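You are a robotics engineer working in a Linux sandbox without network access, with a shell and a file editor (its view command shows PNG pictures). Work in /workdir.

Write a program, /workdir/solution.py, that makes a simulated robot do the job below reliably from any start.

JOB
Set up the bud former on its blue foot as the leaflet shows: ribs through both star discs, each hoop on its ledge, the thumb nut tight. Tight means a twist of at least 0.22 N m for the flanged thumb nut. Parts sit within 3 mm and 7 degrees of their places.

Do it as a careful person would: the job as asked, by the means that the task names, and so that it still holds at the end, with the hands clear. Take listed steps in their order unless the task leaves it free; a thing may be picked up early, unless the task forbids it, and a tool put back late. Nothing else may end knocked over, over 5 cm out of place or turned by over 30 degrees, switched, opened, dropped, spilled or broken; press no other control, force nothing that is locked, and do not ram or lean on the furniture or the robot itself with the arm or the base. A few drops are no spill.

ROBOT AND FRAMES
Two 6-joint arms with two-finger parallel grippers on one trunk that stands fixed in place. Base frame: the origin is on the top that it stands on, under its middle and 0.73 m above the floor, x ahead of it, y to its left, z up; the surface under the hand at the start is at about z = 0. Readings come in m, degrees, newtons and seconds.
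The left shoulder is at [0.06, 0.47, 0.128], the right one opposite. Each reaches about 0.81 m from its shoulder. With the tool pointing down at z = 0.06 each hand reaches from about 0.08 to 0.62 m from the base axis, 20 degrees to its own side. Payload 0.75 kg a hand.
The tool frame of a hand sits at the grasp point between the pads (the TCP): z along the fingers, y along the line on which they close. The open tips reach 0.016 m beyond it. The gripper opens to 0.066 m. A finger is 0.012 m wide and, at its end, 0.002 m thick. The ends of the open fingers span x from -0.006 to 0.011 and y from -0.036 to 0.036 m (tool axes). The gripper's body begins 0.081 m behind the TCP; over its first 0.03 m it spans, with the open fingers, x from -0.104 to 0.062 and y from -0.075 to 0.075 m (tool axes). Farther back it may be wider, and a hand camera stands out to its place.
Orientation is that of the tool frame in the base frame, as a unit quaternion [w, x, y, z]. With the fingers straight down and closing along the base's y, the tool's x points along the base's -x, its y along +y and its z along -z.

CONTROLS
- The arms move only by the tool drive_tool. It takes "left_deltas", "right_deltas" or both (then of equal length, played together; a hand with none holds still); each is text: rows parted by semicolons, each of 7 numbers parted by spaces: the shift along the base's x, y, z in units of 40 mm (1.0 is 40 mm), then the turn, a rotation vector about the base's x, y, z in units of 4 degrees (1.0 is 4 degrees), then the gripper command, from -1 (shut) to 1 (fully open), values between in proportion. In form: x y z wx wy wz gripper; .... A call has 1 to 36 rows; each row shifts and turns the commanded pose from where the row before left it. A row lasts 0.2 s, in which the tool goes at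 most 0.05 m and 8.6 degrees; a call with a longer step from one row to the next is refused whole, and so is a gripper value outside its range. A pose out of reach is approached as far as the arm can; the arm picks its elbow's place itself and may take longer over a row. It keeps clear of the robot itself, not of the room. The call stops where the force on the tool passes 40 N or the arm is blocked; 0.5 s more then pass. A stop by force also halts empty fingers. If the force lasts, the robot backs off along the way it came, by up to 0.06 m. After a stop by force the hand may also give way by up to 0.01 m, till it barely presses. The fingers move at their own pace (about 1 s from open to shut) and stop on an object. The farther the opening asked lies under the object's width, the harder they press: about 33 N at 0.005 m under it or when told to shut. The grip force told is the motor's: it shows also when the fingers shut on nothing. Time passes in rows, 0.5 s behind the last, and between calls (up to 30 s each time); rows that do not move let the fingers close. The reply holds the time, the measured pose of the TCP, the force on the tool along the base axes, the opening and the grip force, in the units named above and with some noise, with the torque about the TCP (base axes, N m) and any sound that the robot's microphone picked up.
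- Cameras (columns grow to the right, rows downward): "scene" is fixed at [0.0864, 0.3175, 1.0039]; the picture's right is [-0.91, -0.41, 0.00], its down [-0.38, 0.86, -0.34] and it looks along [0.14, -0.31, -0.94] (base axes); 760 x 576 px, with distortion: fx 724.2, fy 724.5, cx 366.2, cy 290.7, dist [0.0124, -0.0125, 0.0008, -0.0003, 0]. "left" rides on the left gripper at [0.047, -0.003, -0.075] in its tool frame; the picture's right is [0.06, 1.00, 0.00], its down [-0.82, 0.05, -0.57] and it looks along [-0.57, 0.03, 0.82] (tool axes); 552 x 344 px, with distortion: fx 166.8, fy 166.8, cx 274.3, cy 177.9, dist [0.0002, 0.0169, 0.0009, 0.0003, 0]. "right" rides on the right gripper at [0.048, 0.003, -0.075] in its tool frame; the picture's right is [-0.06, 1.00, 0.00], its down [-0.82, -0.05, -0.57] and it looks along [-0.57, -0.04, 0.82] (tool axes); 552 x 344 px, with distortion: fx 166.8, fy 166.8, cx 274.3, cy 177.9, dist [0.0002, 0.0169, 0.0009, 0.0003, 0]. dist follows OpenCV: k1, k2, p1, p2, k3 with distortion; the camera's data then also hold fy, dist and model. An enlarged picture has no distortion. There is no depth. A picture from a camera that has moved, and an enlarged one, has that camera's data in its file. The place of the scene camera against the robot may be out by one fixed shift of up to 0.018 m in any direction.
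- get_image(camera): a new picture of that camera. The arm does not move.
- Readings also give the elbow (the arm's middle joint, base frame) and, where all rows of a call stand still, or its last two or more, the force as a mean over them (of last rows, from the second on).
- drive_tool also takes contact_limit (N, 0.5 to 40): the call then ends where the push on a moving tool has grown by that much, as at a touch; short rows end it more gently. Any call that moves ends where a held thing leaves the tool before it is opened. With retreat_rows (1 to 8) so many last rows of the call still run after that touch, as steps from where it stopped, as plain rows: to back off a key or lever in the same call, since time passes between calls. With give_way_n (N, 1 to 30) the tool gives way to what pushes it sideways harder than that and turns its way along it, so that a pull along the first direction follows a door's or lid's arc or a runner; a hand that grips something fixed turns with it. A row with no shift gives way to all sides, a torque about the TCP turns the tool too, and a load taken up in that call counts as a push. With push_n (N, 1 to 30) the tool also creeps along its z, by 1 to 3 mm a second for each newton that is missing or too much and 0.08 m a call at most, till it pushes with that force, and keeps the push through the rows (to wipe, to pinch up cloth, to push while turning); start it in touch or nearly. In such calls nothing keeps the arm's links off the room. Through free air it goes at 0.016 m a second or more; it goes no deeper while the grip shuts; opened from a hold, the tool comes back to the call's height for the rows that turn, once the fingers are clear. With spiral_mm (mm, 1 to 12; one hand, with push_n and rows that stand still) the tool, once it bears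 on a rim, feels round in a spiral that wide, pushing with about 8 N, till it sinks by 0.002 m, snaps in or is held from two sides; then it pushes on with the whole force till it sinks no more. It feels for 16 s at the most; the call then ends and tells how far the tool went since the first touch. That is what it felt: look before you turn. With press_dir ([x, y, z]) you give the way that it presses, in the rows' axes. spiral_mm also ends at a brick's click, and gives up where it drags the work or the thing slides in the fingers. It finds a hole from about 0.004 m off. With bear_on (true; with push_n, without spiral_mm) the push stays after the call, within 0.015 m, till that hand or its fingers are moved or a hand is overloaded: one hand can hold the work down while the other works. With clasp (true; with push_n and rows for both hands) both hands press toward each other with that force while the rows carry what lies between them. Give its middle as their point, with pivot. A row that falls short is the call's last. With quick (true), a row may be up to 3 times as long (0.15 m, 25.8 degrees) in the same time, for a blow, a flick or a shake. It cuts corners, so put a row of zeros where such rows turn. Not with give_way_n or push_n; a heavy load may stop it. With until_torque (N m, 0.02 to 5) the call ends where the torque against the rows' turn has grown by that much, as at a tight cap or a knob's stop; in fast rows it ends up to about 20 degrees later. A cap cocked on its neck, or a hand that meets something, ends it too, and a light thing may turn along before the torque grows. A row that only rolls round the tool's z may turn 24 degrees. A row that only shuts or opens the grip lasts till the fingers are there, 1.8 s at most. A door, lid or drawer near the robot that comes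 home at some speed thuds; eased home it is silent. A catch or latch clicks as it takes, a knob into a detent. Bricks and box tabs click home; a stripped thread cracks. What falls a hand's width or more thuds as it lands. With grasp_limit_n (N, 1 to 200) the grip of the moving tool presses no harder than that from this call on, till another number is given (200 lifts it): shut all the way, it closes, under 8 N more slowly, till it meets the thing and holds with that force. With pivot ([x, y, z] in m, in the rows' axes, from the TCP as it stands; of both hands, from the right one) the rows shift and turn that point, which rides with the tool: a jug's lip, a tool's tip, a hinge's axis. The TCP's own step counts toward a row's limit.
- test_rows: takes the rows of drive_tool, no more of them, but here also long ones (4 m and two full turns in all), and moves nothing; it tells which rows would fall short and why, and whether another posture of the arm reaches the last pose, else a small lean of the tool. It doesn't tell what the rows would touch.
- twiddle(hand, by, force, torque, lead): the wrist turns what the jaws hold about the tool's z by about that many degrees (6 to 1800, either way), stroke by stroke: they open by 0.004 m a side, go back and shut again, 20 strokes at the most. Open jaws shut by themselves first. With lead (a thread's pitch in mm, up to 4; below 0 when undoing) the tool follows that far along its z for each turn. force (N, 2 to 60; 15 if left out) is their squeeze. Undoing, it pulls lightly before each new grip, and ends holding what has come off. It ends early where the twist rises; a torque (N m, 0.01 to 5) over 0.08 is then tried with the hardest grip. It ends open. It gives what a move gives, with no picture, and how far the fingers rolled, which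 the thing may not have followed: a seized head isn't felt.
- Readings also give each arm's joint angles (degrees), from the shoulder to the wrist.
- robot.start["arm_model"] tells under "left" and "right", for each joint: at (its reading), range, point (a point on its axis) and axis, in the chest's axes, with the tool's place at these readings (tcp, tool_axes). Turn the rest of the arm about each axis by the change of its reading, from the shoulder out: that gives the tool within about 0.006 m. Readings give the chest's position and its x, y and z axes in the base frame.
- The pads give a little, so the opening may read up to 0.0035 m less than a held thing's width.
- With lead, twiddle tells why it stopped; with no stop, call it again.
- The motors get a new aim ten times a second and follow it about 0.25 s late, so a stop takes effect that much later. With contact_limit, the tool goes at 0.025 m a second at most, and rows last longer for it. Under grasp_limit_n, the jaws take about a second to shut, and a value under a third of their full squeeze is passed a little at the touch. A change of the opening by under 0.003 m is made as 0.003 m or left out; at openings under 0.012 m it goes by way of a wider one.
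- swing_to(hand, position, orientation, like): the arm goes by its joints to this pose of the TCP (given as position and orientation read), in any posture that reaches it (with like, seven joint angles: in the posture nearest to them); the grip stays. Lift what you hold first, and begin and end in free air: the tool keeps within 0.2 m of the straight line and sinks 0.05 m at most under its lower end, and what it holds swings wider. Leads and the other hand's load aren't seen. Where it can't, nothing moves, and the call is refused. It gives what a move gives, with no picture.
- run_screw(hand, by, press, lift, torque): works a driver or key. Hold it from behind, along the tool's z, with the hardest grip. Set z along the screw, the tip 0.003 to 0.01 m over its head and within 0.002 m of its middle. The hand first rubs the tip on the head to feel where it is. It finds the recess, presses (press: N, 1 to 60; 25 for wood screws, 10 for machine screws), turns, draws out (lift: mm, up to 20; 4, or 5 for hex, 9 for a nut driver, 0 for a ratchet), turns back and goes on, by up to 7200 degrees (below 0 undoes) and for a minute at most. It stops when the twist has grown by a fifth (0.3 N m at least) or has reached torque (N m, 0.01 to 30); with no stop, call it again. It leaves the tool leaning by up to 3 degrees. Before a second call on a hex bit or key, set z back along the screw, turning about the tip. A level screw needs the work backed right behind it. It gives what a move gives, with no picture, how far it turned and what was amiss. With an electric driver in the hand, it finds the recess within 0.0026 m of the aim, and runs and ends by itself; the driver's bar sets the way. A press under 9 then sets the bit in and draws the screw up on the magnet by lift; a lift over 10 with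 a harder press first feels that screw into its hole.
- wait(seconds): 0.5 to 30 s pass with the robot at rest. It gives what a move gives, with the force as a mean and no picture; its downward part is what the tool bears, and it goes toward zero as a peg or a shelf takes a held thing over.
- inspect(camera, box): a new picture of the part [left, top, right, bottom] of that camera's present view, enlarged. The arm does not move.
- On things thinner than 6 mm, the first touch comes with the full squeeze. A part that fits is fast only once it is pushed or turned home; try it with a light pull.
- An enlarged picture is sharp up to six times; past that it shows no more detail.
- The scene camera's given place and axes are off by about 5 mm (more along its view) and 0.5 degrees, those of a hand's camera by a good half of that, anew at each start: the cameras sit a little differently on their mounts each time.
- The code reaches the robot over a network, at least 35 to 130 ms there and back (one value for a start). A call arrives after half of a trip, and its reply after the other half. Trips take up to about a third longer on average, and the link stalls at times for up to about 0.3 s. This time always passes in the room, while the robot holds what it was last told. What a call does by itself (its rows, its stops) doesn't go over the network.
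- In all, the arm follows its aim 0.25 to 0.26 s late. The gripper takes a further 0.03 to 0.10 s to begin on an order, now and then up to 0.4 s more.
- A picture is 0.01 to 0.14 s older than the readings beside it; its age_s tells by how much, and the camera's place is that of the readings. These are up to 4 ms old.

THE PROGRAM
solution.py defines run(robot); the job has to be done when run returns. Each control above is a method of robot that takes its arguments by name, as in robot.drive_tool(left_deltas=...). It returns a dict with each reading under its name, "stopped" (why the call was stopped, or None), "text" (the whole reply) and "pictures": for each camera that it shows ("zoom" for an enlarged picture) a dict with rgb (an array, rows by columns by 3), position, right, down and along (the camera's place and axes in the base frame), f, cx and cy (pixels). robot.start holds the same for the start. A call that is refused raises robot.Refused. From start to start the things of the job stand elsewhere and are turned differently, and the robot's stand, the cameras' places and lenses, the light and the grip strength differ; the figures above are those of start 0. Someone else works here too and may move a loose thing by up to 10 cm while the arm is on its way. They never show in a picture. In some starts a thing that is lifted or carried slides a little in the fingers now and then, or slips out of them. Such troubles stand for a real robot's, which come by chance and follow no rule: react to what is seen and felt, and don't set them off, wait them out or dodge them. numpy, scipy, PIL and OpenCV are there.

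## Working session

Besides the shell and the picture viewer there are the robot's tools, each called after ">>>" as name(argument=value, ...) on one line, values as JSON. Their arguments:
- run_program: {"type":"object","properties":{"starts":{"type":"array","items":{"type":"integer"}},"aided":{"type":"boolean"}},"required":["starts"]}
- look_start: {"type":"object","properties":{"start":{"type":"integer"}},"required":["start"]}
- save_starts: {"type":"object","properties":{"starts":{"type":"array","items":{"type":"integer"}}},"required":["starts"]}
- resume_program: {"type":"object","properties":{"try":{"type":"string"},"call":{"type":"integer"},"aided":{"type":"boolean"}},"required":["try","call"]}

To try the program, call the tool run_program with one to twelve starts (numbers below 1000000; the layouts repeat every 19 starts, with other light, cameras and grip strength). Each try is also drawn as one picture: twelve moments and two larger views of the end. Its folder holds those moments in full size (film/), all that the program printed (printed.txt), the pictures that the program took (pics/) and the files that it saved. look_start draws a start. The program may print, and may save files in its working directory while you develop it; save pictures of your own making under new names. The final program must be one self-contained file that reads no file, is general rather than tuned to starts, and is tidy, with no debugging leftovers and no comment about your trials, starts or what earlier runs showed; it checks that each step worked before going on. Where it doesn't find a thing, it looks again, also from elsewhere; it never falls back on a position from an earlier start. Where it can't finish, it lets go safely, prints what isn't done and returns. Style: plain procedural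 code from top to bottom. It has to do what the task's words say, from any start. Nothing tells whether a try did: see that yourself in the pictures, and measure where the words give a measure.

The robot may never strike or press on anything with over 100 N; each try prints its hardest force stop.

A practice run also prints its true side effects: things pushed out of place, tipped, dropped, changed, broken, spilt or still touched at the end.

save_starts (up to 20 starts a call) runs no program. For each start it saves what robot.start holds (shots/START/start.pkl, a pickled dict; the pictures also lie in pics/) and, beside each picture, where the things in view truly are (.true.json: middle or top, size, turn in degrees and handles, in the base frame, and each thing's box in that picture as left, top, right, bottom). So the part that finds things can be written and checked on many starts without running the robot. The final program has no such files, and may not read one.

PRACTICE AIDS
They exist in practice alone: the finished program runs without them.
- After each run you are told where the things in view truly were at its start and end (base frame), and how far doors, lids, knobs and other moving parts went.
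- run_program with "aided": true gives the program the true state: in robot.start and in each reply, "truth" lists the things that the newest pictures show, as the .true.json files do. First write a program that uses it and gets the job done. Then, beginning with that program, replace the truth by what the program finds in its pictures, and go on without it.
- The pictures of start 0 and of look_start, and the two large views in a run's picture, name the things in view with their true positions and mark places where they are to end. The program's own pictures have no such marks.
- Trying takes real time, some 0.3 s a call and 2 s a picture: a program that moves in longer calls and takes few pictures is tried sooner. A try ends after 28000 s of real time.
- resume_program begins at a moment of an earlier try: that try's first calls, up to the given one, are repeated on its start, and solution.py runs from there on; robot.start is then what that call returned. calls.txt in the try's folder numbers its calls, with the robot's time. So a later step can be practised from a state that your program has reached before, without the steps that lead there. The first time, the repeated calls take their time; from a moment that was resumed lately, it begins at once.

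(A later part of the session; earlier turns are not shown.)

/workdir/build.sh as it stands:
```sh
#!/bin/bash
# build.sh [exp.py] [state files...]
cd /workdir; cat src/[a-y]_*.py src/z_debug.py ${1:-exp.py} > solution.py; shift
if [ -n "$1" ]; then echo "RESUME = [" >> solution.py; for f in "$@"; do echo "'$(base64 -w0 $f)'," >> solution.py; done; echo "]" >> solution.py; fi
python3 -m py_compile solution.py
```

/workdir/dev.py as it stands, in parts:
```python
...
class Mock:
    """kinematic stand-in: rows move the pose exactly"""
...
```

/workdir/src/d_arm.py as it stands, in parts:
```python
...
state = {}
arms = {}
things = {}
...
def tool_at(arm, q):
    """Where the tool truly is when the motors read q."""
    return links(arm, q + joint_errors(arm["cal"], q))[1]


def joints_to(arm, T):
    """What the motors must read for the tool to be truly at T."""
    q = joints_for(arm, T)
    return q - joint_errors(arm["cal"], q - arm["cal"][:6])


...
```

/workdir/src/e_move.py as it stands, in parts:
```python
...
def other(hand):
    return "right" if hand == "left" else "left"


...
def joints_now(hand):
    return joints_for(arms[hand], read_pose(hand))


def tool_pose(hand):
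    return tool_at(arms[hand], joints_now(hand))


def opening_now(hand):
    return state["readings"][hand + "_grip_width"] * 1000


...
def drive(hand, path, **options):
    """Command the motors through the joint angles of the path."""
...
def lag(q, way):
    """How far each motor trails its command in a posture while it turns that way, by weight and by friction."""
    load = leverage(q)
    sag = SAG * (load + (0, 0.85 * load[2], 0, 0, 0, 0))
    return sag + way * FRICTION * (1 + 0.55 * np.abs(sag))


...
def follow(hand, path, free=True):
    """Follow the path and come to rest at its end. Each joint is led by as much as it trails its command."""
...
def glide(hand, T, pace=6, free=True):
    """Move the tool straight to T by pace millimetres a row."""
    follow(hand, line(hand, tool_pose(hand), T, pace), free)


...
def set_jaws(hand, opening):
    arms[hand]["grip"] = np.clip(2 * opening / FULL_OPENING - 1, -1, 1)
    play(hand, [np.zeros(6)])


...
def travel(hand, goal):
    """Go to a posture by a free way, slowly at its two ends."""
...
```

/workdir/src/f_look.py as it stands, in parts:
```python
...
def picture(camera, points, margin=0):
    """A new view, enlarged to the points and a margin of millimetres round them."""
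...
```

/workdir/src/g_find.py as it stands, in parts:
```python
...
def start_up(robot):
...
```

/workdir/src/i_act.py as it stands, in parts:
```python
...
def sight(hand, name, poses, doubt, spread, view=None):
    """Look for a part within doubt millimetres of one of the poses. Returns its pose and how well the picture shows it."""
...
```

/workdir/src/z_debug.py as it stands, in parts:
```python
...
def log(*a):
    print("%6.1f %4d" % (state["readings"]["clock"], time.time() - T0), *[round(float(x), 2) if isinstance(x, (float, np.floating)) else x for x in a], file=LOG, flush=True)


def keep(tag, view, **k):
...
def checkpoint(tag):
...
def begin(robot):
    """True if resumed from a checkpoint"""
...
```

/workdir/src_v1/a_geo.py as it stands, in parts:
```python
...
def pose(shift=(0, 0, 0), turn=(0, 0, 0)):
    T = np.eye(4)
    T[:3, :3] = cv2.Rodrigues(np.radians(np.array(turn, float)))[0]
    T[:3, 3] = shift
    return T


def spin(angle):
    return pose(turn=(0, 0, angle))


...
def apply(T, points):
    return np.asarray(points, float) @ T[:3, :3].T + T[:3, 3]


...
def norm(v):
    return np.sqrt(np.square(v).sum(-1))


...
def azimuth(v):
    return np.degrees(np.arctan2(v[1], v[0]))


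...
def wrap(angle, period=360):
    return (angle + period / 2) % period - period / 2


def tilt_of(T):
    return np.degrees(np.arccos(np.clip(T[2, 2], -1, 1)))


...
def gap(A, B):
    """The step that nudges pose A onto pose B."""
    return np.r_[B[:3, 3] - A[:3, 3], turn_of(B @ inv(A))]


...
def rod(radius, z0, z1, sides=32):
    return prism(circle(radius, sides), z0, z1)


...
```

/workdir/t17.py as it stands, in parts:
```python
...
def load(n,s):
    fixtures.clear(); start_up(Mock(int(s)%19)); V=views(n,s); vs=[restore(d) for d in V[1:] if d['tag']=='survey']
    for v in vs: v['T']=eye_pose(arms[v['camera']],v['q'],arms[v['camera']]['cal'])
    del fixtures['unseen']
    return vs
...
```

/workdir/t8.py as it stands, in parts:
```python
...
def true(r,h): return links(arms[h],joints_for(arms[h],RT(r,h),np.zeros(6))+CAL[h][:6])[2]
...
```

```bash
cd /workdir && for s in 7 9; do echo == $s; grep "tips" runs/018_start$s/log.txt | cut -c12-100 | tr '\n' ';' ; echo; sed -n '/CHECKPOINT surveyed/,$p' runs/018_start$s/log.txt | grep -v " pic " | cut -c1-220 | head -42; done; grep TEXT runs/018_start0/log.txt | cut -c1-600; cat runs/018_start0/calls.txt | tail -22 | cut -c1-200
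```

```text
== 7
 tips 0.91 [-1.86 -3.64  3.37]; tips 0.88 [ 0.83 -0.03  0.67]; tips 0.85 [ 0.37 -0.63  0.31]; tips 0.89 [ 0.75 -0.46  0.47]; tips 0.85 [ 0.95 -0.21  0.87]; tips 0.85 [ 0.32 -0.04  0.83]; tips 0.99 [ 0.13 -0.06  0.48]; tips 1.0 [-0.56  0.28  2.18]; tips 0.94 [-0.38  0.07  0.7 ]; tips 0.94 [-0.9   0.27  0.26]; tips 0.95 [-0.48  0.31  0.93]; tips 0.95 [-0.76  0.6   0.94]; tips 0.95 [-0.19  1.01  1.09]; tips 0.98 [-0.99  1.13  0.5 ];
 163.0  327 CHECKPOINT surveyed 72
 163.0  328 PLAN nut right 1.29 0.0
 202.1  361 see nut 0.8 [-0.45  0.33  0.82 -0.15 -0.2  -0.9 ]
 205.7  365 land [0.11 0.49 2.5 ] [-0.12  0.22  0.08]
 205.7  368 see nut 0.81 [-0.05 -0.12  0.12 -0.03 -0.04  0.02]
 208.3  371 land [-0.14  0.28  2.05] [-0.15  0.07  0.16]
 212.2  375 land [ 0.52 -0.12  0.14] [-0.38  0.03  0.14]
 213.2  376 shut 29.3 27.3 [ 0.48  0.17  0.04  0.27 -0.04 -0.14]
 216.2  382 hold 0.81 [-0.23 -0.24  0.25 -0.2  -0.06  0.24] 29.3
 223.8  397 hold 0.8 [-0.51  0.88 -0.08  0.17 -0.04  0.09] 29.3
 223.8  398 foot 0.86 [-0.24 -0.29  0.94  0.15  0.16  0.19]
 230.8  410 NUT above 0.91 [  1.62   2.78 183.34  -0.03   0.14  -2.69]
 233.1  413 land [0.52 0.51 3.32] [-0.23  0.26  0.01]
 236.9  419 land [-0.19 -1.03  2.81] [-0.24  0.26  0.02]
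 240.5  425 land [0.16 1.19 1.7 ] [-0.17  0.11 -0.  ]
 244.1  430 land [-0.37 -0.32  3.09] [-0.28  0.15  0.27]
 248.1  436 land [ 0.42 -1.    0.91] [-0.13  0.22  0.01]
 250.1  439 down 168 [-0.23 -0.19  3.53  0.25 -0.06  0.06] [ -9.1 -13.2 -10.1]
 250.1  441 NUT down 0.92 [  1.09   0.98 171.31   0.95  -0.04  -3.24]
 252.8  444 down 163 [-0.31  0.26  2.43  0.14 -0.03  0.1 ] [5.6 7.6 2.6]
 252.8  445 NUT down 0.88 [  0.88   1.63 165.14   0.49   0.33  -3.51]
 255.3  449 down 158 [-0.09  0.86  5.96  0.67 -0.24  0.03] [-3.1 -4.6 -3.5]
 255.3  451 NUT down 0.91 [  1.12   1.7  163.61  -0.12  -0.13  -3.05]
 261.2  460 swayed [-0.2   0.82  5.45  0.57 -0.2   0.03]
 261.2  461 NUT swayed 0.92 [  1.1    1.74 163.61  -0.16  -0.1   -2.17]
 267.9  469 NUT released 0.93 [  0.77   1.63 163.47  -0.05  -0.12  -2.08]
 267.9  469 CHECKPOINT released 109
 289.2  489 NUT own 0.84 [ -0.8   -0.18 164.29  -0.    -0.05  -3.41]
 298.8  496 land [ 0.56  1.18 -0.8 ] [ 0.01 -0.22  0.14]
 302.8  500 land [-0.57  0.67 -0.59] [-0.14 -0.16  0.13]
 302.8  500 q [58.53 44.11 38.28  2.01 97.98 14.86]
 337.7  532 twiddle ['fingers rolled: 209.0', 'strokes: 5', 'stopped: the arm has no room for the strokes'] the arm has no room for the strokes
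 337.7  532 moved [   0.2    -1.32   -1.25   -0.46   -0.65 -139.63] [ 58.35  44.44  37.97   2.23  98.62 154.34] 29.3
 337.7  534 NUT turned 0.88 [  0.96   2.38 162.81   0.2   -0.05  -2.82]
 377.6  575 twiddle ['fingers rolled: 55.0', 'strokes: 4', 'stopped: the arm has no room for the strokes'] the arm has no room for the strokes
 377.6  575 moved [ -0.1    0.41   4.73   0.38  -0.47 -20.74] [ 58.4   44.13  37.59   2.18  98.74 175.13] 29.3
 377.6  577 NUT turned 0.94 [  1.13   2.09 162.64  -0.07  -0.17  10.09]
 426.5  624 twiddle ['stopped: the force on the tool changed by as much as was asked; the commanded pose is now the measured one', 'fingers rolled: 2.0', 'strokes: 2'] the force on the tool changed by as much as was aske
 426.5  624 moved [ 0.86 -1.28 47.53  0.36 -0.38 -0.03] [ 58.3   47.8   21.71   2.02 110.43 175.  ] 65.9
 426.5  626 NUT turned 0.95 [  1.07   2.21 162.62  -0.17  -0.05  12.02]
 431.4  630 twiddle ['fingers rolled: 0.0', 'strokes: 0', 'stopped: the jaws are shut, and hold nothing'] the jaws are shut, and hold nothing
 431.4  630 moved [ 0.81  0.6  -0.39  0.22 -0.14 -0.25] [ 58.26  47.74  21.9    2.02 110.04 175.2 ] 0.0
== 9
 tips 0.93 [-4.27 -3.43  3.82]; tips 0.94 [-0.31  0.32 -0.02]; tips 0.91 [ 0.17 -0.08 -0.28]; tips 0.9 [ 0.45  0.23 -0.16]; tips 0.9 [ 0.67  0.39 -0.47]; tips 0.95 [ 0.34 -0.49 -0.28]; tips 0.95 [ 0.05 -0.6  -0.28]; tips 0.86 [ 0.57 -2.89  2.29]; tips 0.89 [ 0.2  -0.08 -0.06]; tips 0.89 [-0.1  -0.6  -0.23]; tips 0.93 [ 0.58 -0.39 -0.16]; tips 0.9 [ 0.31 -0.22  0.62]; tips 0.86 [-0.19 -0.46  0.76]; tips 0.91 [-0.17 -0.79  0.13];
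 162.7  326 CHECKPOINT surveyed 72
 162.7  327 PLAN nut right 2.33 10.0
 200.2  359 see nut 0.84 [ 0.74  0.96  1.29 -0.1  -0.4  -0.4 ]
 204.0  363 land [ 0.1  -0.39  0.97] [-0.14  0.09  0.1 ]
 204.0  366 see nut 0.92 [-0.12  0.01  0.14 -0.04 -0.12 -0.33]
 206.7  369 land [ 0.76 -0.62  1.65] [ 0.1   0.04 -0.07]
 207.9  371 shut 29.3 23.7 [ 0.01  0.59  1.66 -0.1  -0.04  0.07]
 210.9  377 hold 0.91 [-0.17 -0.26  0.15 -0.1   0.08 -0.05] 29.3
 217.1  389 hold 0.88 [ 0.25  0.31  0.15 -0.1   0.28 -0.04] 29.3
 217.1  390 foot 0.91 [-0.03  0.57  0.57 -0.11  0.03 -0.03]
 224.1  402 NUT above 0.91 [  0.06   0.68 180.08   0.24   0.41  18.35]
 226.1  404 land [ 0.33 -0.41  3.36] [-0.3   0.18  0.06]
 229.9  410 land [ 0.15 -0.09  3.29] [-0.46  0.24  0.16]
 233.8  416 land [ 0.74 -0.19  4.92] [-0.37  0.04  0.04]
 237.6  422 land [ 0.08 -0.98  3.61] [-0.31  0.18  0.16]
 241.7  428 land [ 0.71 -0.83  3.09] [-0.55  0.21  0.04]
 245.5  434 land [-0.02 -0.58  2.21] [-0.38  0.16 -0.31]
 247.3  437 down 168 [-0.39  0.03 -3.68 -0.16  0.1   0.18] [11.1 17.1  8.3]
 247.3  438 NUT down 0.89 [ -0.77   1.09 162.73   0.34  -0.17   2.37]
 249.2  441 down 163 [-0.26  0.16  1.41  0.48 -0.27  0.08] [-2.3 -4.1 -4.3]
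 249.2  442 NUT down 0.9 [ -0.77   1.11 162.81   0.45  -0.19   2.34]
 251.7  446 down 158 [-0.09  0.23  6.1   0.67 -0.44  0.08] [-4.5 -4.9 -4.9]
 251.7  447 NUT down 0.89 [ -0.75   1.14 162.73   0.5   -0.16   2.75]
 257.5  455 swayed [-0.27  0.2   6.11  0.58 -0.23  0.2 ]
 257.5  457 NUT swayed 0.9 [ -0.7    1.15 162.8    0.41  -0.16   1.  ]
 263.9  465 NUT released 0.93 [ -0.65   0.83 162.61   0.21  -0.15   0.43]
 263.9  465 CHECKPOINT released 109
 278.2  490 Traceback (most recent call last):
  File "solution.py", line 1433, in run
    travel(hand, joints_to(arm, pose((0, 0, 25)) @ P))
    ~~~~~~^^^^^^^^^^^^^^^^^^^^^^^^^^^^^^^^^^^^^^^^^^^^
  File "solution.py", line 703, in travel
    path = spaced(arms[hand], route(hand, goal), 7)
                              ~~~~~^^^^^^^^^^^^
  File "solution.py", line 698, in route
    raise Trouble(f"no free way for the {hand} hand")
<run_path>.Trouble: no free way for the right hand

   0.0    5 TEXT clock: 5.6 | left_position: [0.3493, 0.4715, 0.2551] | left_orientation: [0.138, 0.0, 0.99, -0.005] | left_contact_force: [3.6, -0.5, 1.8] | left_torque: [0.04, -0.07, 0.03] | left_grip_width: 0.0659 | left_finger_force: 0.1 | left_joint angles: [-0.8, -23.4, 0.0, 109.5, 0.8, 78.0, -0.9] | left_elbow: [-0.005, 0.469, 0.427] | right_position: [0.3444, -0.0824, 0.2193] | right_orientation: [-0.004, -0.001, 1.0, -0.004]
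117 300.6 s drive_tool
118 302.7 s drive_tool
119 304.5 s drive_tool
120 306.5 s drive_tool
121 308.3 s drive_tool
122 310.1 s drive_tool
123 312.0 s drive_tool
124 313.8 s drive_tool
125 353.9 s twiddle
126 354.0 s inspect
127 403.1 s twiddle
128 403.2 s inspect
129 431.0 s twiddle
130 431.1 s inspect
131 462.2 s twiddle
132 462.3 s inspect
133 512.9 s twiddle
134 513.0 s inspect
135 552.9 s twiddle
136 553.0 s inspect
137 581.1 s twiddle
138 581.2 s inspect
```

```bash
cd /workdir && cat dev.py | head -60; cat t19.py; ls shots/0 shots/0/pics; python3 - <<'E'
import json
d=json.load(open('/workdir/shots/0/pics/000_scene.true.json'))
print(json.dumps(d)[:1500])
E
```

```text
import pickle,glob,sys,time,os,json
for f in sorted(glob.glob('/workdir/src/[a-y]_*.py')): exec(compile(open(f).read(),f,'exec'))
np.set_printoptions(precision=2,suppress=True,linewidth=200)
QUIET=[False]
def log(*a):
    if not QUIET[0]: print(*[round(float(x), 2) if isinstance(x, (float, np.floating)) else x for x in a])
def keep(*a,**k): pass
def rundir(n,s='*'): return glob.glob('/workdir/runs/%03d_*start%s'%(n,s))[0]
def views(n,s='*'):
    out=[None]
    with open(rundir(n,s)+'/views.pkl','rb') as f:
        while True:
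            try: out.append(pickle.load(f))
            except Exception: return out
def restore(d):
    """set globals as they were when the view was kept; return the view"""
    things.clear(); things.update({n:dict(t) for n,t in d['things'].items()}); arms.update({h:dict(a) for h,a in d['arms'].items()}); state['readings']=d['readings']
    for n,T in d['fixtures'].items():
        if n in fixtures: fixtures[n]=(fixtures[n][0],T)
        elif n=='leaflet': fixtures[n]=(LEAFLET,T)
    v=make_view(dict(rgb=cv2.imdecode(d['png'],1),right=X,down=Y,along=Z,position=(0,0,0),f=1,cx=0,cy=0))
    v.update({k:d[k] for k in ('T','f','centre','dist','q') if k in d})
    cam=min(arms,key=lambda h:norm(tool_pose(h)[:3,3]-v['T'][:3,3])) if 'q' in d else 'scene'; v['camera']=cam
    v['fingers']=[b for hand in arms for b in solids(arms[hand], joints_now(hand), opening_now(hand))[:2 if hand == cam else 4]]
    return v
def overlay(view,bs,others=(),sc=1.0,col=(0,255,0),im=None,text=''):
    if im is None: im=cv2.resize(view['rgb'],None,fx=sc,fy=sc,interpolation=cv2.INTER_CUBIC if sc>1 else cv2.INTER_AREA)
    if len(bs):
        p,a=seen_edges(view,bs,others,1500)
        for u,v in (project(view,p)+0.5)*sc-0.5: cv2.circle(im,(int(u*16),int(v*16)),9,col,-1,cv2.LINE_AA,4)
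    if text: cv2.putText(im,text,(4,14),0,0.5,(0,0,0),3,cv2.LINE_AA); cv2.putText(im,text,(4,14),0,0.5,(255,255,0),1,cv2.LINE_AA)
    return im
def show(ims,cols=2,name='a'):
    h=max(i.shape[0] for i in ims);w=max(i.shape[1] for i in ims)
    g=np.zeros((h*((len(ims)+cols-1)//cols),w*cols,3),np.uint8)
    for k,i in enumerate(ims): g[(k//cols)*h:(k//cols)*h+i.shape[0],(k%cols)*w:(k%cols)*w+i.shape[1]]=i
    cv2.imwrite(f'/workdir/v/{name}.png',g[...,::-1])
def back(view,uv,z):
    d=view['T'][:3,:3]@np.r_[(np.array(uv)-view['centre'])/view['f'],1]; e=view['T'][:3,3]
    return e+d*(z-e[2])/d[2]
class Mock:
    """kinematic stand-in: rows move the pose exactly"""
    def __init__(s,n):
        s.start=pickle.load(open(f'/workdir/shots/{n}/start.pkl','rb')); s.r={k:v for k,v in s.start.items() if k!='pictures'}; s.rows=0
    def drive_tool(s,**k):
        for h in('left','right'):
            for row in k.get(h+'_deltas','').split(';') if h+'_deltas' in k else ():
                v=np.array(row.split(),float); assert norm(v[:3])*40<=50 and norm(v[3:6])*4<=8.6,row
                w,x,y,z=s.r[h+'_orientation']; q=(Rotation.from_rotvec(v[3:6]*4,degrees=True)*Rotation.from_quat([x,y,z,w])).as_quat()
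                s.r[h+'_orientation']=[q[3],*q[:3]]; s.r[h+'_position']=np.array(s.r[h+'_position'])+v[:3]*0.04; s.r[h+'_grip_width']=(v[6]+1)*0.033; s.r['clock']+=0.2
        s.r['clock']+=0.6
        return dict(s.r)

NAMES={'short sleeve':'short sleeve','long sleeve':'long sleeve','wide star disc':'wide disc','narrow star disc':'narrow disc','large former hoop':'large hoop','middle former hoop':'middle hoop','small former hoop':'small hoop','flanged thumb nut':'nut'}
def truth(s):
    """true poses of layout s"""
    out={}; ribs={}
    for f in glob.glob(f'/workdir/shots/{s%19}/pics/*.true.json'):
        for t in json.load(open(f))['things']:
            c=np.array(t['centre'])*1000
from dev import *
QUIET[0]=True
def world(s):
    m=Mock(s); fixtures.clear(); start_up(m); W=pickle.load(open(f'v/world{s}.pkl','rb')); fixtures.clear(); fixtures.update(W['fixtures'])
    for n,t in W['things'].items(): things[n]['T']=t['T']
    if s==7: things['short sleeve']['T']=pose((341,306,0))@spin(94)@pose((-18,0,12),(0,90,0))
    return m
def desc(p):
    G=p['grasp']; return '%s %s c%.1f L%d z%d a%d'%(p['name'][0]+p['name'].split()[-1][:1],p['hand'][0],p['cost'],round(180-tilt_of(G))*(1 if G[0,2]>=0 else -1),G[2,3],azimuth((things['foot']['T']@p['seat'])[:3,0]))
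def put(n,seat): things[n].update(seat=seat,T=things['foot']['T']@seat)
if __name__=='__main__':
  for s in map(int,sys.argv[1:]):
    world(s); out=[]; t0=time.time()
    for n in ['short sleeve','wide disc','long sleeve','narrow disc']+['rib']*8+HOOPS+['nut']:
        names=[r for r in RIBS if things[r]['seat'] is None] if n=='rib' else [n]
        goals=seats(names[0]) if n!='rib' else [min(seats(names[0]),key=lambda S:abs(azimuth((things['foot']['T']@S)[:3,0])+1))]
        p=make_plan(names,goals)
        if p is None: out.append(n+' NONE '+str(round(azimuth((things['foot']['T']@goals[0])[:3,0])))); put(names[0],goals[0])
        else: out.append(desc(p)); put(p['name'],p['seat'])
    print(s,things['foot']['T'][:2,3].round(),round(time.time()-t0),'s\n  '+' | '.join(out),flush=True)
shots/0:
pics
start.pkl

shots/0/pics:
000_left.json
000_left.png
000_left.true.json
000_right.json
000_right.png
000_right.true.json
000_scene.json
000_scene.png
000_scene.true.json
{"time_s": 0.0, "things": [{"name": "plywood rib", "centre": [0.228, 0.115, 0.082], "size": [0.052, 0.006, 0.14], "yaw": -93.0, "tilt": 0, "foot_top_z": [0.012, 0.152], "box": [321, 342, 347, 386]}, {"name": "plywood rib", "centre": [0.264, 0.113, 0.082], "size": [0.052, 0.006, 0.14], "yaw": -93.0, "tilt": 0, "foot_top_z": [0.012, 0.152], "box": [295, 331, 323, 374]}, {"name": "plywood rib", "centre": [0.3, 0.112, 0.082], "size": [0.052, 0.006, 0.14], "yaw": -93.0, "tilt": 0, "foot_top_z": [0.012, 0.152], "box": [270, 319, 300, 362]}, {"name": "plywood rib", "centre": [0.336, 0.11, 0.082], "size": [0.052, 0.006, 0.14], "yaw": -93.0, "tilt": 0, "foot_top_z": [0.012, 0.152], "box": [244, 307, 277, 351]}, {"name": "plywood rib", "centre": [0.372, 0.108, 0.082], "size": [0.052, 0.006, 0.14], "yaw": -93.0, "tilt":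 0, "foot_top_z": [0.012, 0.152], "box": [219, 295, 255, 339]}, {"name": "plywood rib", "centre": [0.408, 0.107, 0.082], "size": [0.052, 0.006, 0.14], "yaw": -93.0, "tilt": 0, "foot_top_z": [0.012, 0.152], "box": [194, 283, 232, 327]}, {"name": "plywood rib", "centre": [0.444, 0.105, 0.082], "size": [0.052, 0.006, 0.14], "yaw": -93.0, "tilt": 0, "foot_top_z": [0.012, 0.152], "box": [169, 272, 210, 298]}, {"name": "plywood rib", "centre": [0.48, 0.103, 0.082], "size": [0.052, 0.006, 0.14], "yaw": -93.0, "tilt": 0, "foot_top_z": [0.012, 0.152], "box": [145, 260, 188, 297]}, {"name": "short sleeve", "centre": [0.127, 0.013, 0.018], "size": [0.024, 0.024, 0.036], "yaw": 45.0,
```

```bash
cd /workdir && sed -n 60,100p dev.py; ls v/*.pkl; python3 - <<'E'
from dev import *
for s in range(12):
    W=pickle.load(open(f'v/world{s}.pkl','rb')); F=W['things']['foot']['T']
    print(s,F[:2,3].round(),round(azimuth(F[:3,0]),1),[round(norm(F[:2,3]-(60,y))) for y in (470,-470)])
m=Mock(0); start_up(m); print({k:arms['left'][k] for k in ('upper','fore','hand','shoulder')})
E
for s in 0 12 13 14 15 16 17 18; do python3 -c "
import json
d=json.load(open('/workdir/shots/$s/pics/000_scene.true.json'))
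print($s,[ (k,v) for k,v in d.items() if k!='things'],[ (t['name'],t['centre']) for t in d['things'] if 'foot' in t['name'] or 'former' in t['name'] and 'hoop' not in t['name']])"; done
```

```text
            c=np.array(t['centre'])*1000
            if t['name']=='plywood rib': ribs[round(c[0])]=(c,t['yaw']); continue
            n=NAMES[t['name']]; H=KINDS[n]['body']['middle'][2]
            out[n]=pose(c,(0,0,t['yaw']))@(pose(turn=(0,90,0)) if 'sleeve' in n and c[2]<13 else SAME)@pose((0,0,-H))
            if 'sleeve' in n and c[2]<13: out[n]=pose(c,(0,0,-8))@spin(90+0)@pose(turn=(0,90,0))@pose((0,0,-H)) 
    c,yaw=ribs[min(ribs)]; out['rack']=R=pose(c,(0,0,yaw))@pose((-46,0,-70))
    for k in range(8): out[f'rib {k+1}']=R@pose((0,36*k,0))
    return out
v/cal.pkl
v/items.pkl
v/world0.pkl
v/world1.pkl
v/world10.pkl
v/world11.pkl
v/world2.pkl
v/world3.pkl
v/world4.pkl
v/world5.pkl
v/world6.pkl
v/world7.pkl
v/world8.pkl
v/world9.pkl
0 [325. -31.] 0.4 [567, 513]
1 [323. -29.] 0.1 [564, 514]
2 [319. -29.] 0.3 [562, 512]
3 [371. -27.] 0.5 [586, 542]
4 [322.  18.] 0.1 [522, 554]
5 [322. -35.] -0.9 [569, 508]
6 [321. -35.] -0.2 [568, 508]
7 [323. -31.] 0.2 [566, 511]
8 [323. -31.] -0.1 [566, 511]
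9 [370. -33.] -0.3 [591, 536]
10 [365.  21.] 0.5 [543, 578]
11 [322. -26.] -0.2 [561, 515]
leaflet [521.58  36.94   4.89] 0.83
{'upper': np.float64(305.86274699609953), 'fore': np.float64(299.949129020239), 'hand': np.float64(199.8066315215789), 'shoulder': array([ 60.1, 470.3, 128. ])}
0 [('time_s', 0.0)] []
12 [('time_s', 0.0)] []
13 [('time_s', 0.0)] []
14 [('time_s', 0.0)] []
15 [('time_s', 0.0)] []
16 [('time_s', 0.0)] []
17 [('time_s', 0.0)] []
18 [('time_s', 0.0)] []
```

```bash
cd /workdir && cat > exp.py <<'E'


def look_nut(hand, tag, z0=150):
    F = things["foot"]["T"]
    view = picture(hand, apply(F, rod(30, 140, 200)), 5)
    T, share = sight(hand, "nut", [F @ pose((0, 0, z), (0, 0, a)) for z in range(150, 170, 4) for a in (0, 15)], 5, (3, 3, 3, 4, 4, 10), view)
    log("NUT", tag, share, gap(F, T))
    return T


def nut_grip(hand, N, twist):
    """The posture in which the wrist's twist alone turns the nut at N: upright, or as nearly so as the arm reaches."""
    arm = arms[hand]
    for lean in np.arange(0, 8, 0.5):
        T = pose(N[:3, 3] + 13 * Z) @ spin(azimuth(N[:3, 3] - arm["shoulder"])) @ pose(turn=(0, 180 - lean, 0)) @ pose((0, 0, -10))
        q = joints_to(arm, T @ spin(twist))
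        if q[2] > 18:
            return q


def twist_now(hand):
    return np.array(state["readings"][hand + "_torque"]) @ tool_pose(hand)[:3, 2]


def run(robot):
    try:
        begin(robot)
        F, N = things["foot"]["T"], things["nut"]["T"]
        hand = min(arms, key=lambda h: norm(F[:3, 3] - arms[h]["shoulder"])); arm = arms[hand]; eye = other(hand)
        set_jaws(hand, 44)
        N = pose(F[:3, 3] + 164 * Z)
        P = tool_at(arm, nut_grip(hand, N, 0))
        log("lean", 180 - tilt_of(P))
        travel(hand, joints_to(arm, P @ pose(turn=(0, -12, 0)) @ pose((0, 0, -28))))
        N = look_nut(hand, "own")
        glide(hand, tool_at(arm, nut_grip(hand, N, 0)), 3)
        log("at", gap(tool_at(arm, nut_grip(hand, N, 0)), tool_pose(hand)))
        start = -135 - wrap(azimuth(N[:3, 0]) + 15 - azimuth(tool_at(arm, nut_grip(hand, N, -135))[:3, 1]), 30)
        for k in range(12):
            a = nut_grip(hand, N, start)
            follow(hand, list(np.linspace(joints_now(hand), a, 40)), False)
            log("start", gap(tool_at(arm, a), tool_pose(hand)), twist_now(hand), a)
            set_jaws(hand, 0)
            log("shut", gap(tool_at(arm, a), tool_pose(hand)), opening_now(hand), twist_now(hand))
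            N = pose((0, 0, -270 / 360 * 1.25)) @ N
            b = nut_grip(hand, N, start + 270)
            try:
                count = 36 if N[2, 3] > 157.5 else 144
                path = [q + lag(q, np.eye(6)[5]) for q in np.linspace(a, b, count)]
                for first in range(0, count, 36):
                    drive(hand, path[first:first + 36], until_torque=0.25)
                    log("turned", joints_now(hand)[5], opening_now(hand), twist_now(hand), gap(tool_at(arm, b), tool_pose(hand))[:3], np.array(state["readings"][hand + "_contact_force"]))
            except Trouble as e:
                log("STOP", e, joints_now(hand), opening_now(hand), twist_now(hand), state["readings"]["text"][:1500])
                look_nut(eye, "stop")
                if N[2, 3] < 158:
                    break
            look_nut(eye, "turned")
            set_jaws(hand, 44)
        checkpoint("snug")
        q = joints_now(hand)
        for k in range(1, 30):
            p = q + lag(q, np.eye(6)[5]) + (0, 0, 0, 0, 0, k)
            drive(hand, [p] * 3)
            log("more", k, joints_now(hand)[5] - q[5], twist_now(hand), opening_now(hand), [l for l in state["readings"]["text"].split("\n") if not l.startswith(("left_", "right_", "chest", "clock"))])
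            if abs(twist_now(hand)) > 0.5 + 0.3 * (F[0, 3] > 350):
                break
        look_nut(eye, "tight")
        follow(hand, [joints_now(hand)] * 2, False)
        set_jaws(hand, 44)
        look_nut(eye, "free")
    except Exception:
        log(traceback.format_exc()); print(traceback.format_exc()[-150:])
        for hand in arms:
            keep("end", picture(hand, [tool_pose(hand)[:3, 3]], 80))
        keep("end", picture("scene", [things["foot"]["T"][:3, 3] + 80 * Z], 120))
E
./build.sh exp.py runs/018_start1/state_102.pkl runs/018_start9/state_109.pkl && cat dry.py && python3 dry.py runs/018_start9/state_109.pkl 2>&1 | tail -30 | cut -c1-200
```

```text
# dry.py statefile : run solution.py's run() on a kinematic mock from a checkpoint, pictures faked
import sys,os,base64,pickle,zlib,numpy as np
st=os.path.abspath(sys.argv[1]); os.makedirs('/tmp/dry',exist_ok=True); src=open('/workdir/solution.py').read(); os.chdir('/tmp/dry')
for f in os.listdir('.'): os.remove(f)
g={}; exec(compile(src,'solution.py','exec'),g); g['RESUME']=[base64.b64encode(open(st,'rb').read())]
from scipy.spatial.transform import Rotation
class M:
    Refused=RuntimeError
    def __init__(s): s.r=dict(pickle.loads(zlib.decompress(open(st,'rb').read()))['state']['readings']); s.r['stopped']=None; s.r['text']=''; s.start=dict(s.r)
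    def drive_tool(s,**k):
        for h in('left','right'):
            for row in k[h+'_deltas'].split(';') if h+'_deltas' in k else ():
                v=np.array(row.split(),float); assert np.linalg.norm(v[:3])*40<=50 and np.linalg.norm(v[3:6])*4<=8.6,row
                s.r[h+'_grip_width']=max((v[6]+1)*0.033,g.get('WIDTH',0)/1000); s.r['clock']+=0.2
            if h+'_deltas' in k:
                a=g['arms'][h]; q=g['joints_for'](a,a['aim']); q=q-g['lag'](q-g['lag'](q,0),0); T=g['links'](a,q)[1]; q=Rotation.from_matrix(T[:3,:3]).as_quat(); s.r[h+'_orientation']=[q[3],*q[:3]]; s.r[h+'_position']=T[:3,3]/1000
        s.r['clock']+=0.6
        return dict(s.r)
    def twiddle(s,**k): return dict(s.r,text='it stopped as the twist rose')
    def wait(s,**k): return dict(s.r)
    def inspect(s,camera,box):
        T=g['read_pose'](camera)@g['arms'][camera]['mount'] if camera!='scene' else g['state']['lenses']['scene']['T']
        return dict(pictures=dict(zoom=dict(rgb=np.zeros((34,55,3),np.uint8),position=T[:3,3]/1000,right=T[:3,0],down=T[:3,1],along=T[:3,2],f=17,cx=27,cy=17)))
g['match']=lambda view,parts,poses,*a,**k:(poses[len(poses)//2],0.9,np.eye(6))
g['fit']=lambda view,parts,T,*a,**k:(T,0.9,np.eye(6))
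jf=g['jaws_for']
def jaws_for(w): g['WIDTH']=w; return jf(w)
g['jaws_for']=jaws_for
g['run'](M())
print(os.popen("grep -E 'PLAN|Trouble|Error|line ' /tmp/dry/log.txt | cut -c1-150").read())
```

>>> resume_program(try="018_start1", call=102)

```text
start 1: the program ran to its end; ended at 656 s after 125 calls; force stops 0; side effects: none; picture: runs/019_start1/film.png
truly, at the start (base frame, m): plywood rib middle [0.076, 0.09, 0.082], turned -85.0 degrees; plywood rib middle [0.112, 0.094, 0.082], turned -85.0 degrees; plywood rib middle [0.148, 0.097, 0.082], turned -85.0 degrees; plywood rib middle [0.184, 0.101, 0.082], turned -85.0 degrees; plywood rib middle [0.22, 0.104, 0.082], turned -85.0 degrees; plywood rib middle [0.256, 0.107, 0.082], turned -85.0 degrees; plywood rib middle [0.291, 0.111, 0.082], turned -85.0 degrees; plywood rib middle [0.327, 0.114, 0.082], turned -85.0 degrees; short sleeve middle [0.215, 0.022, 0.018], turned 87.0 degrees; wide star disc middle [0.252, 0.26, 0.028], turned -177.0 degrees; long sleeve middle [0.459, 0.056, 0.026], turned -118.0 degrees; narrow star disc middle [0.456, 0.27, 0.028], turned -177.0 degrees; large former hoop middle [0.218, -0.23, 0.03], turned 180.0 degrees; middle former hoop middle [0.376, -0.232, 0.03], turned 180.0 degrees; small former hoop middle [0.218, -0.23, 0.03], turned 180.0 degrees; flanged thumb nut middle [0.122, -0.029, 0.01], turned 88.0 degrees
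truly, at the end (base frame, m): plywood rib middle [0.076, 0.09, 0.082], turned -85.0 degrees; plywood rib middle [0.112, 0.094, 0.082], turned -85.0 degrees; plywood rib middle [0.148, 0.097, 0.082], turned -85.0 degrees; plywood rib middle [0.184, 0.101, 0.082], turned -85.0 degrees; plywood rib middle [0.22, 0.104, 0.082], turned -85.0 degrees; plywood rib middle [0.256, 0.107, 0.082], turned -85.0 degrees; plywood rib middle [0.291, 0.111, 0.082], turned -85.0 degrees; plywood rib middle [0.327, 0.114, 0.082], turned -85.0 degrees; short sleeve middle [0.215, 0.022, 0.018], turned 87.0 degrees; wide star disc middle [0.252, 0.26, 0.028], turned -177.0 degrees; long sleeve middle [0.459, 0.056, 0.026], turned -118.0 degrees; narrow star disc middle [0.456, 0.27, 0.028], turned -177.0 degrees; large former hoop middle [0.218, -0.23, 0.03], turned 180.0 degrees; middle former hoop middle [0.376, -0.232, 0.03], turned 180.0 degrees; small former hoop middle [0.218, -0.23, 0.03], turned 180.0 degrees; flanged thumb nut middle [0.321, -0.031, 0.17], turned -161.0 degrees
```

>>> resume_program(try="018_start9", call=109)

```text
start 9: the program ran to its end; ended at 558 s after 102 calls; force stops 0; side effects: none; picture: runs/020_start9/film.png
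truly, at the start (base frame, m): plywood rib middle [0.164, 0.12, 0.082], turned -95.0 degrees; plywood rib middle [0.199, 0.117, 0.082], turned -95.0 degrees; plywood rib middle [0.235, 0.114, 0.082], turned -95.0 degrees; plywood rib middle [0.271, 0.111, 0.082], turned -95.0 degrees; plywood rib middle [0.307, 0.107, 0.082], turned -95.0 degrees; plywood rib middle [0.343, 0.104, 0.082], turned -95.0 degrees; plywood rib middle [0.379, 0.101, 0.082], turned -95.0 degrees; plywood rib middle [0.415, 0.098, 0.082], turned -95.0 degrees; short sleeve middle [0.476, 0.32, 0.018], turned -88.0 degrees; wide star disc middle [0.271, 0.234, 0.028], turned -176.0 degrees; long sleeve middle [0.24, 0.331, 0.026], turned 54.0 degrees; narrow star disc middle [0.475, 0.247, 0.028], turned -176.0 degrees; large former hoop middle [0.196, -0.208, 0.03], turned 171.0 degrees; middle former hoop middle [0.352, -0.233, 0.03], turned 171.0 degrees; small former hoop middle [0.196, -0.208, 0.03], turned 171.0 degrees; flanged thumb nut middle [0.508, -0.112, 0.01], turned -137.0 degrees
truly, at the end (base frame, m): plywood rib middle [0.164, 0.12, 0.082], turned -95.0 degrees; plywood rib middle [0.199, 0.117, 0.082], turned -95.0 degrees; plywood rib middle [0.235, 0.114, 0.082], turned -95.0 degrees; plywood rib middle [0.271, 0.111, 0.082], turned -95.0 degrees; plywood rib middle [0.307, 0.107, 0.082], turned -95.0 degrees; plywood rib middle [0.343, 0.104, 0.082], turned -95.0 degrees; plywood rib middle [0.379, 0.101, 0.082], turned -95.0 degrees; plywood rib middle [0.415, 0.098, 0.082], turned -95.0 degrees; short sleeve middle [0.476, 0.32, 0.018], turned -88.0 degrees; wide star disc middle [0.271, 0.234, 0.028], turned -176.0 degrees; long sleeve middle [0.24, 0.331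, 0.026], turned 54.0 degrees; narrow star disc middle [0.475, 0.247, 0.028], turned -176.0 degrees; large former hoop middle [0.196, -0.208, 0.03], turned 171.0 degrees; middle former hoop middle [0.352, -0.233, 0.03], turned 171.0 degrees; small former hoop middle [0.196, -0.208, 0.03], turned 171.0 degrees; flanged thumb nut middle [0.37, -0.031, 0.166], turned -150.0 degrees
```

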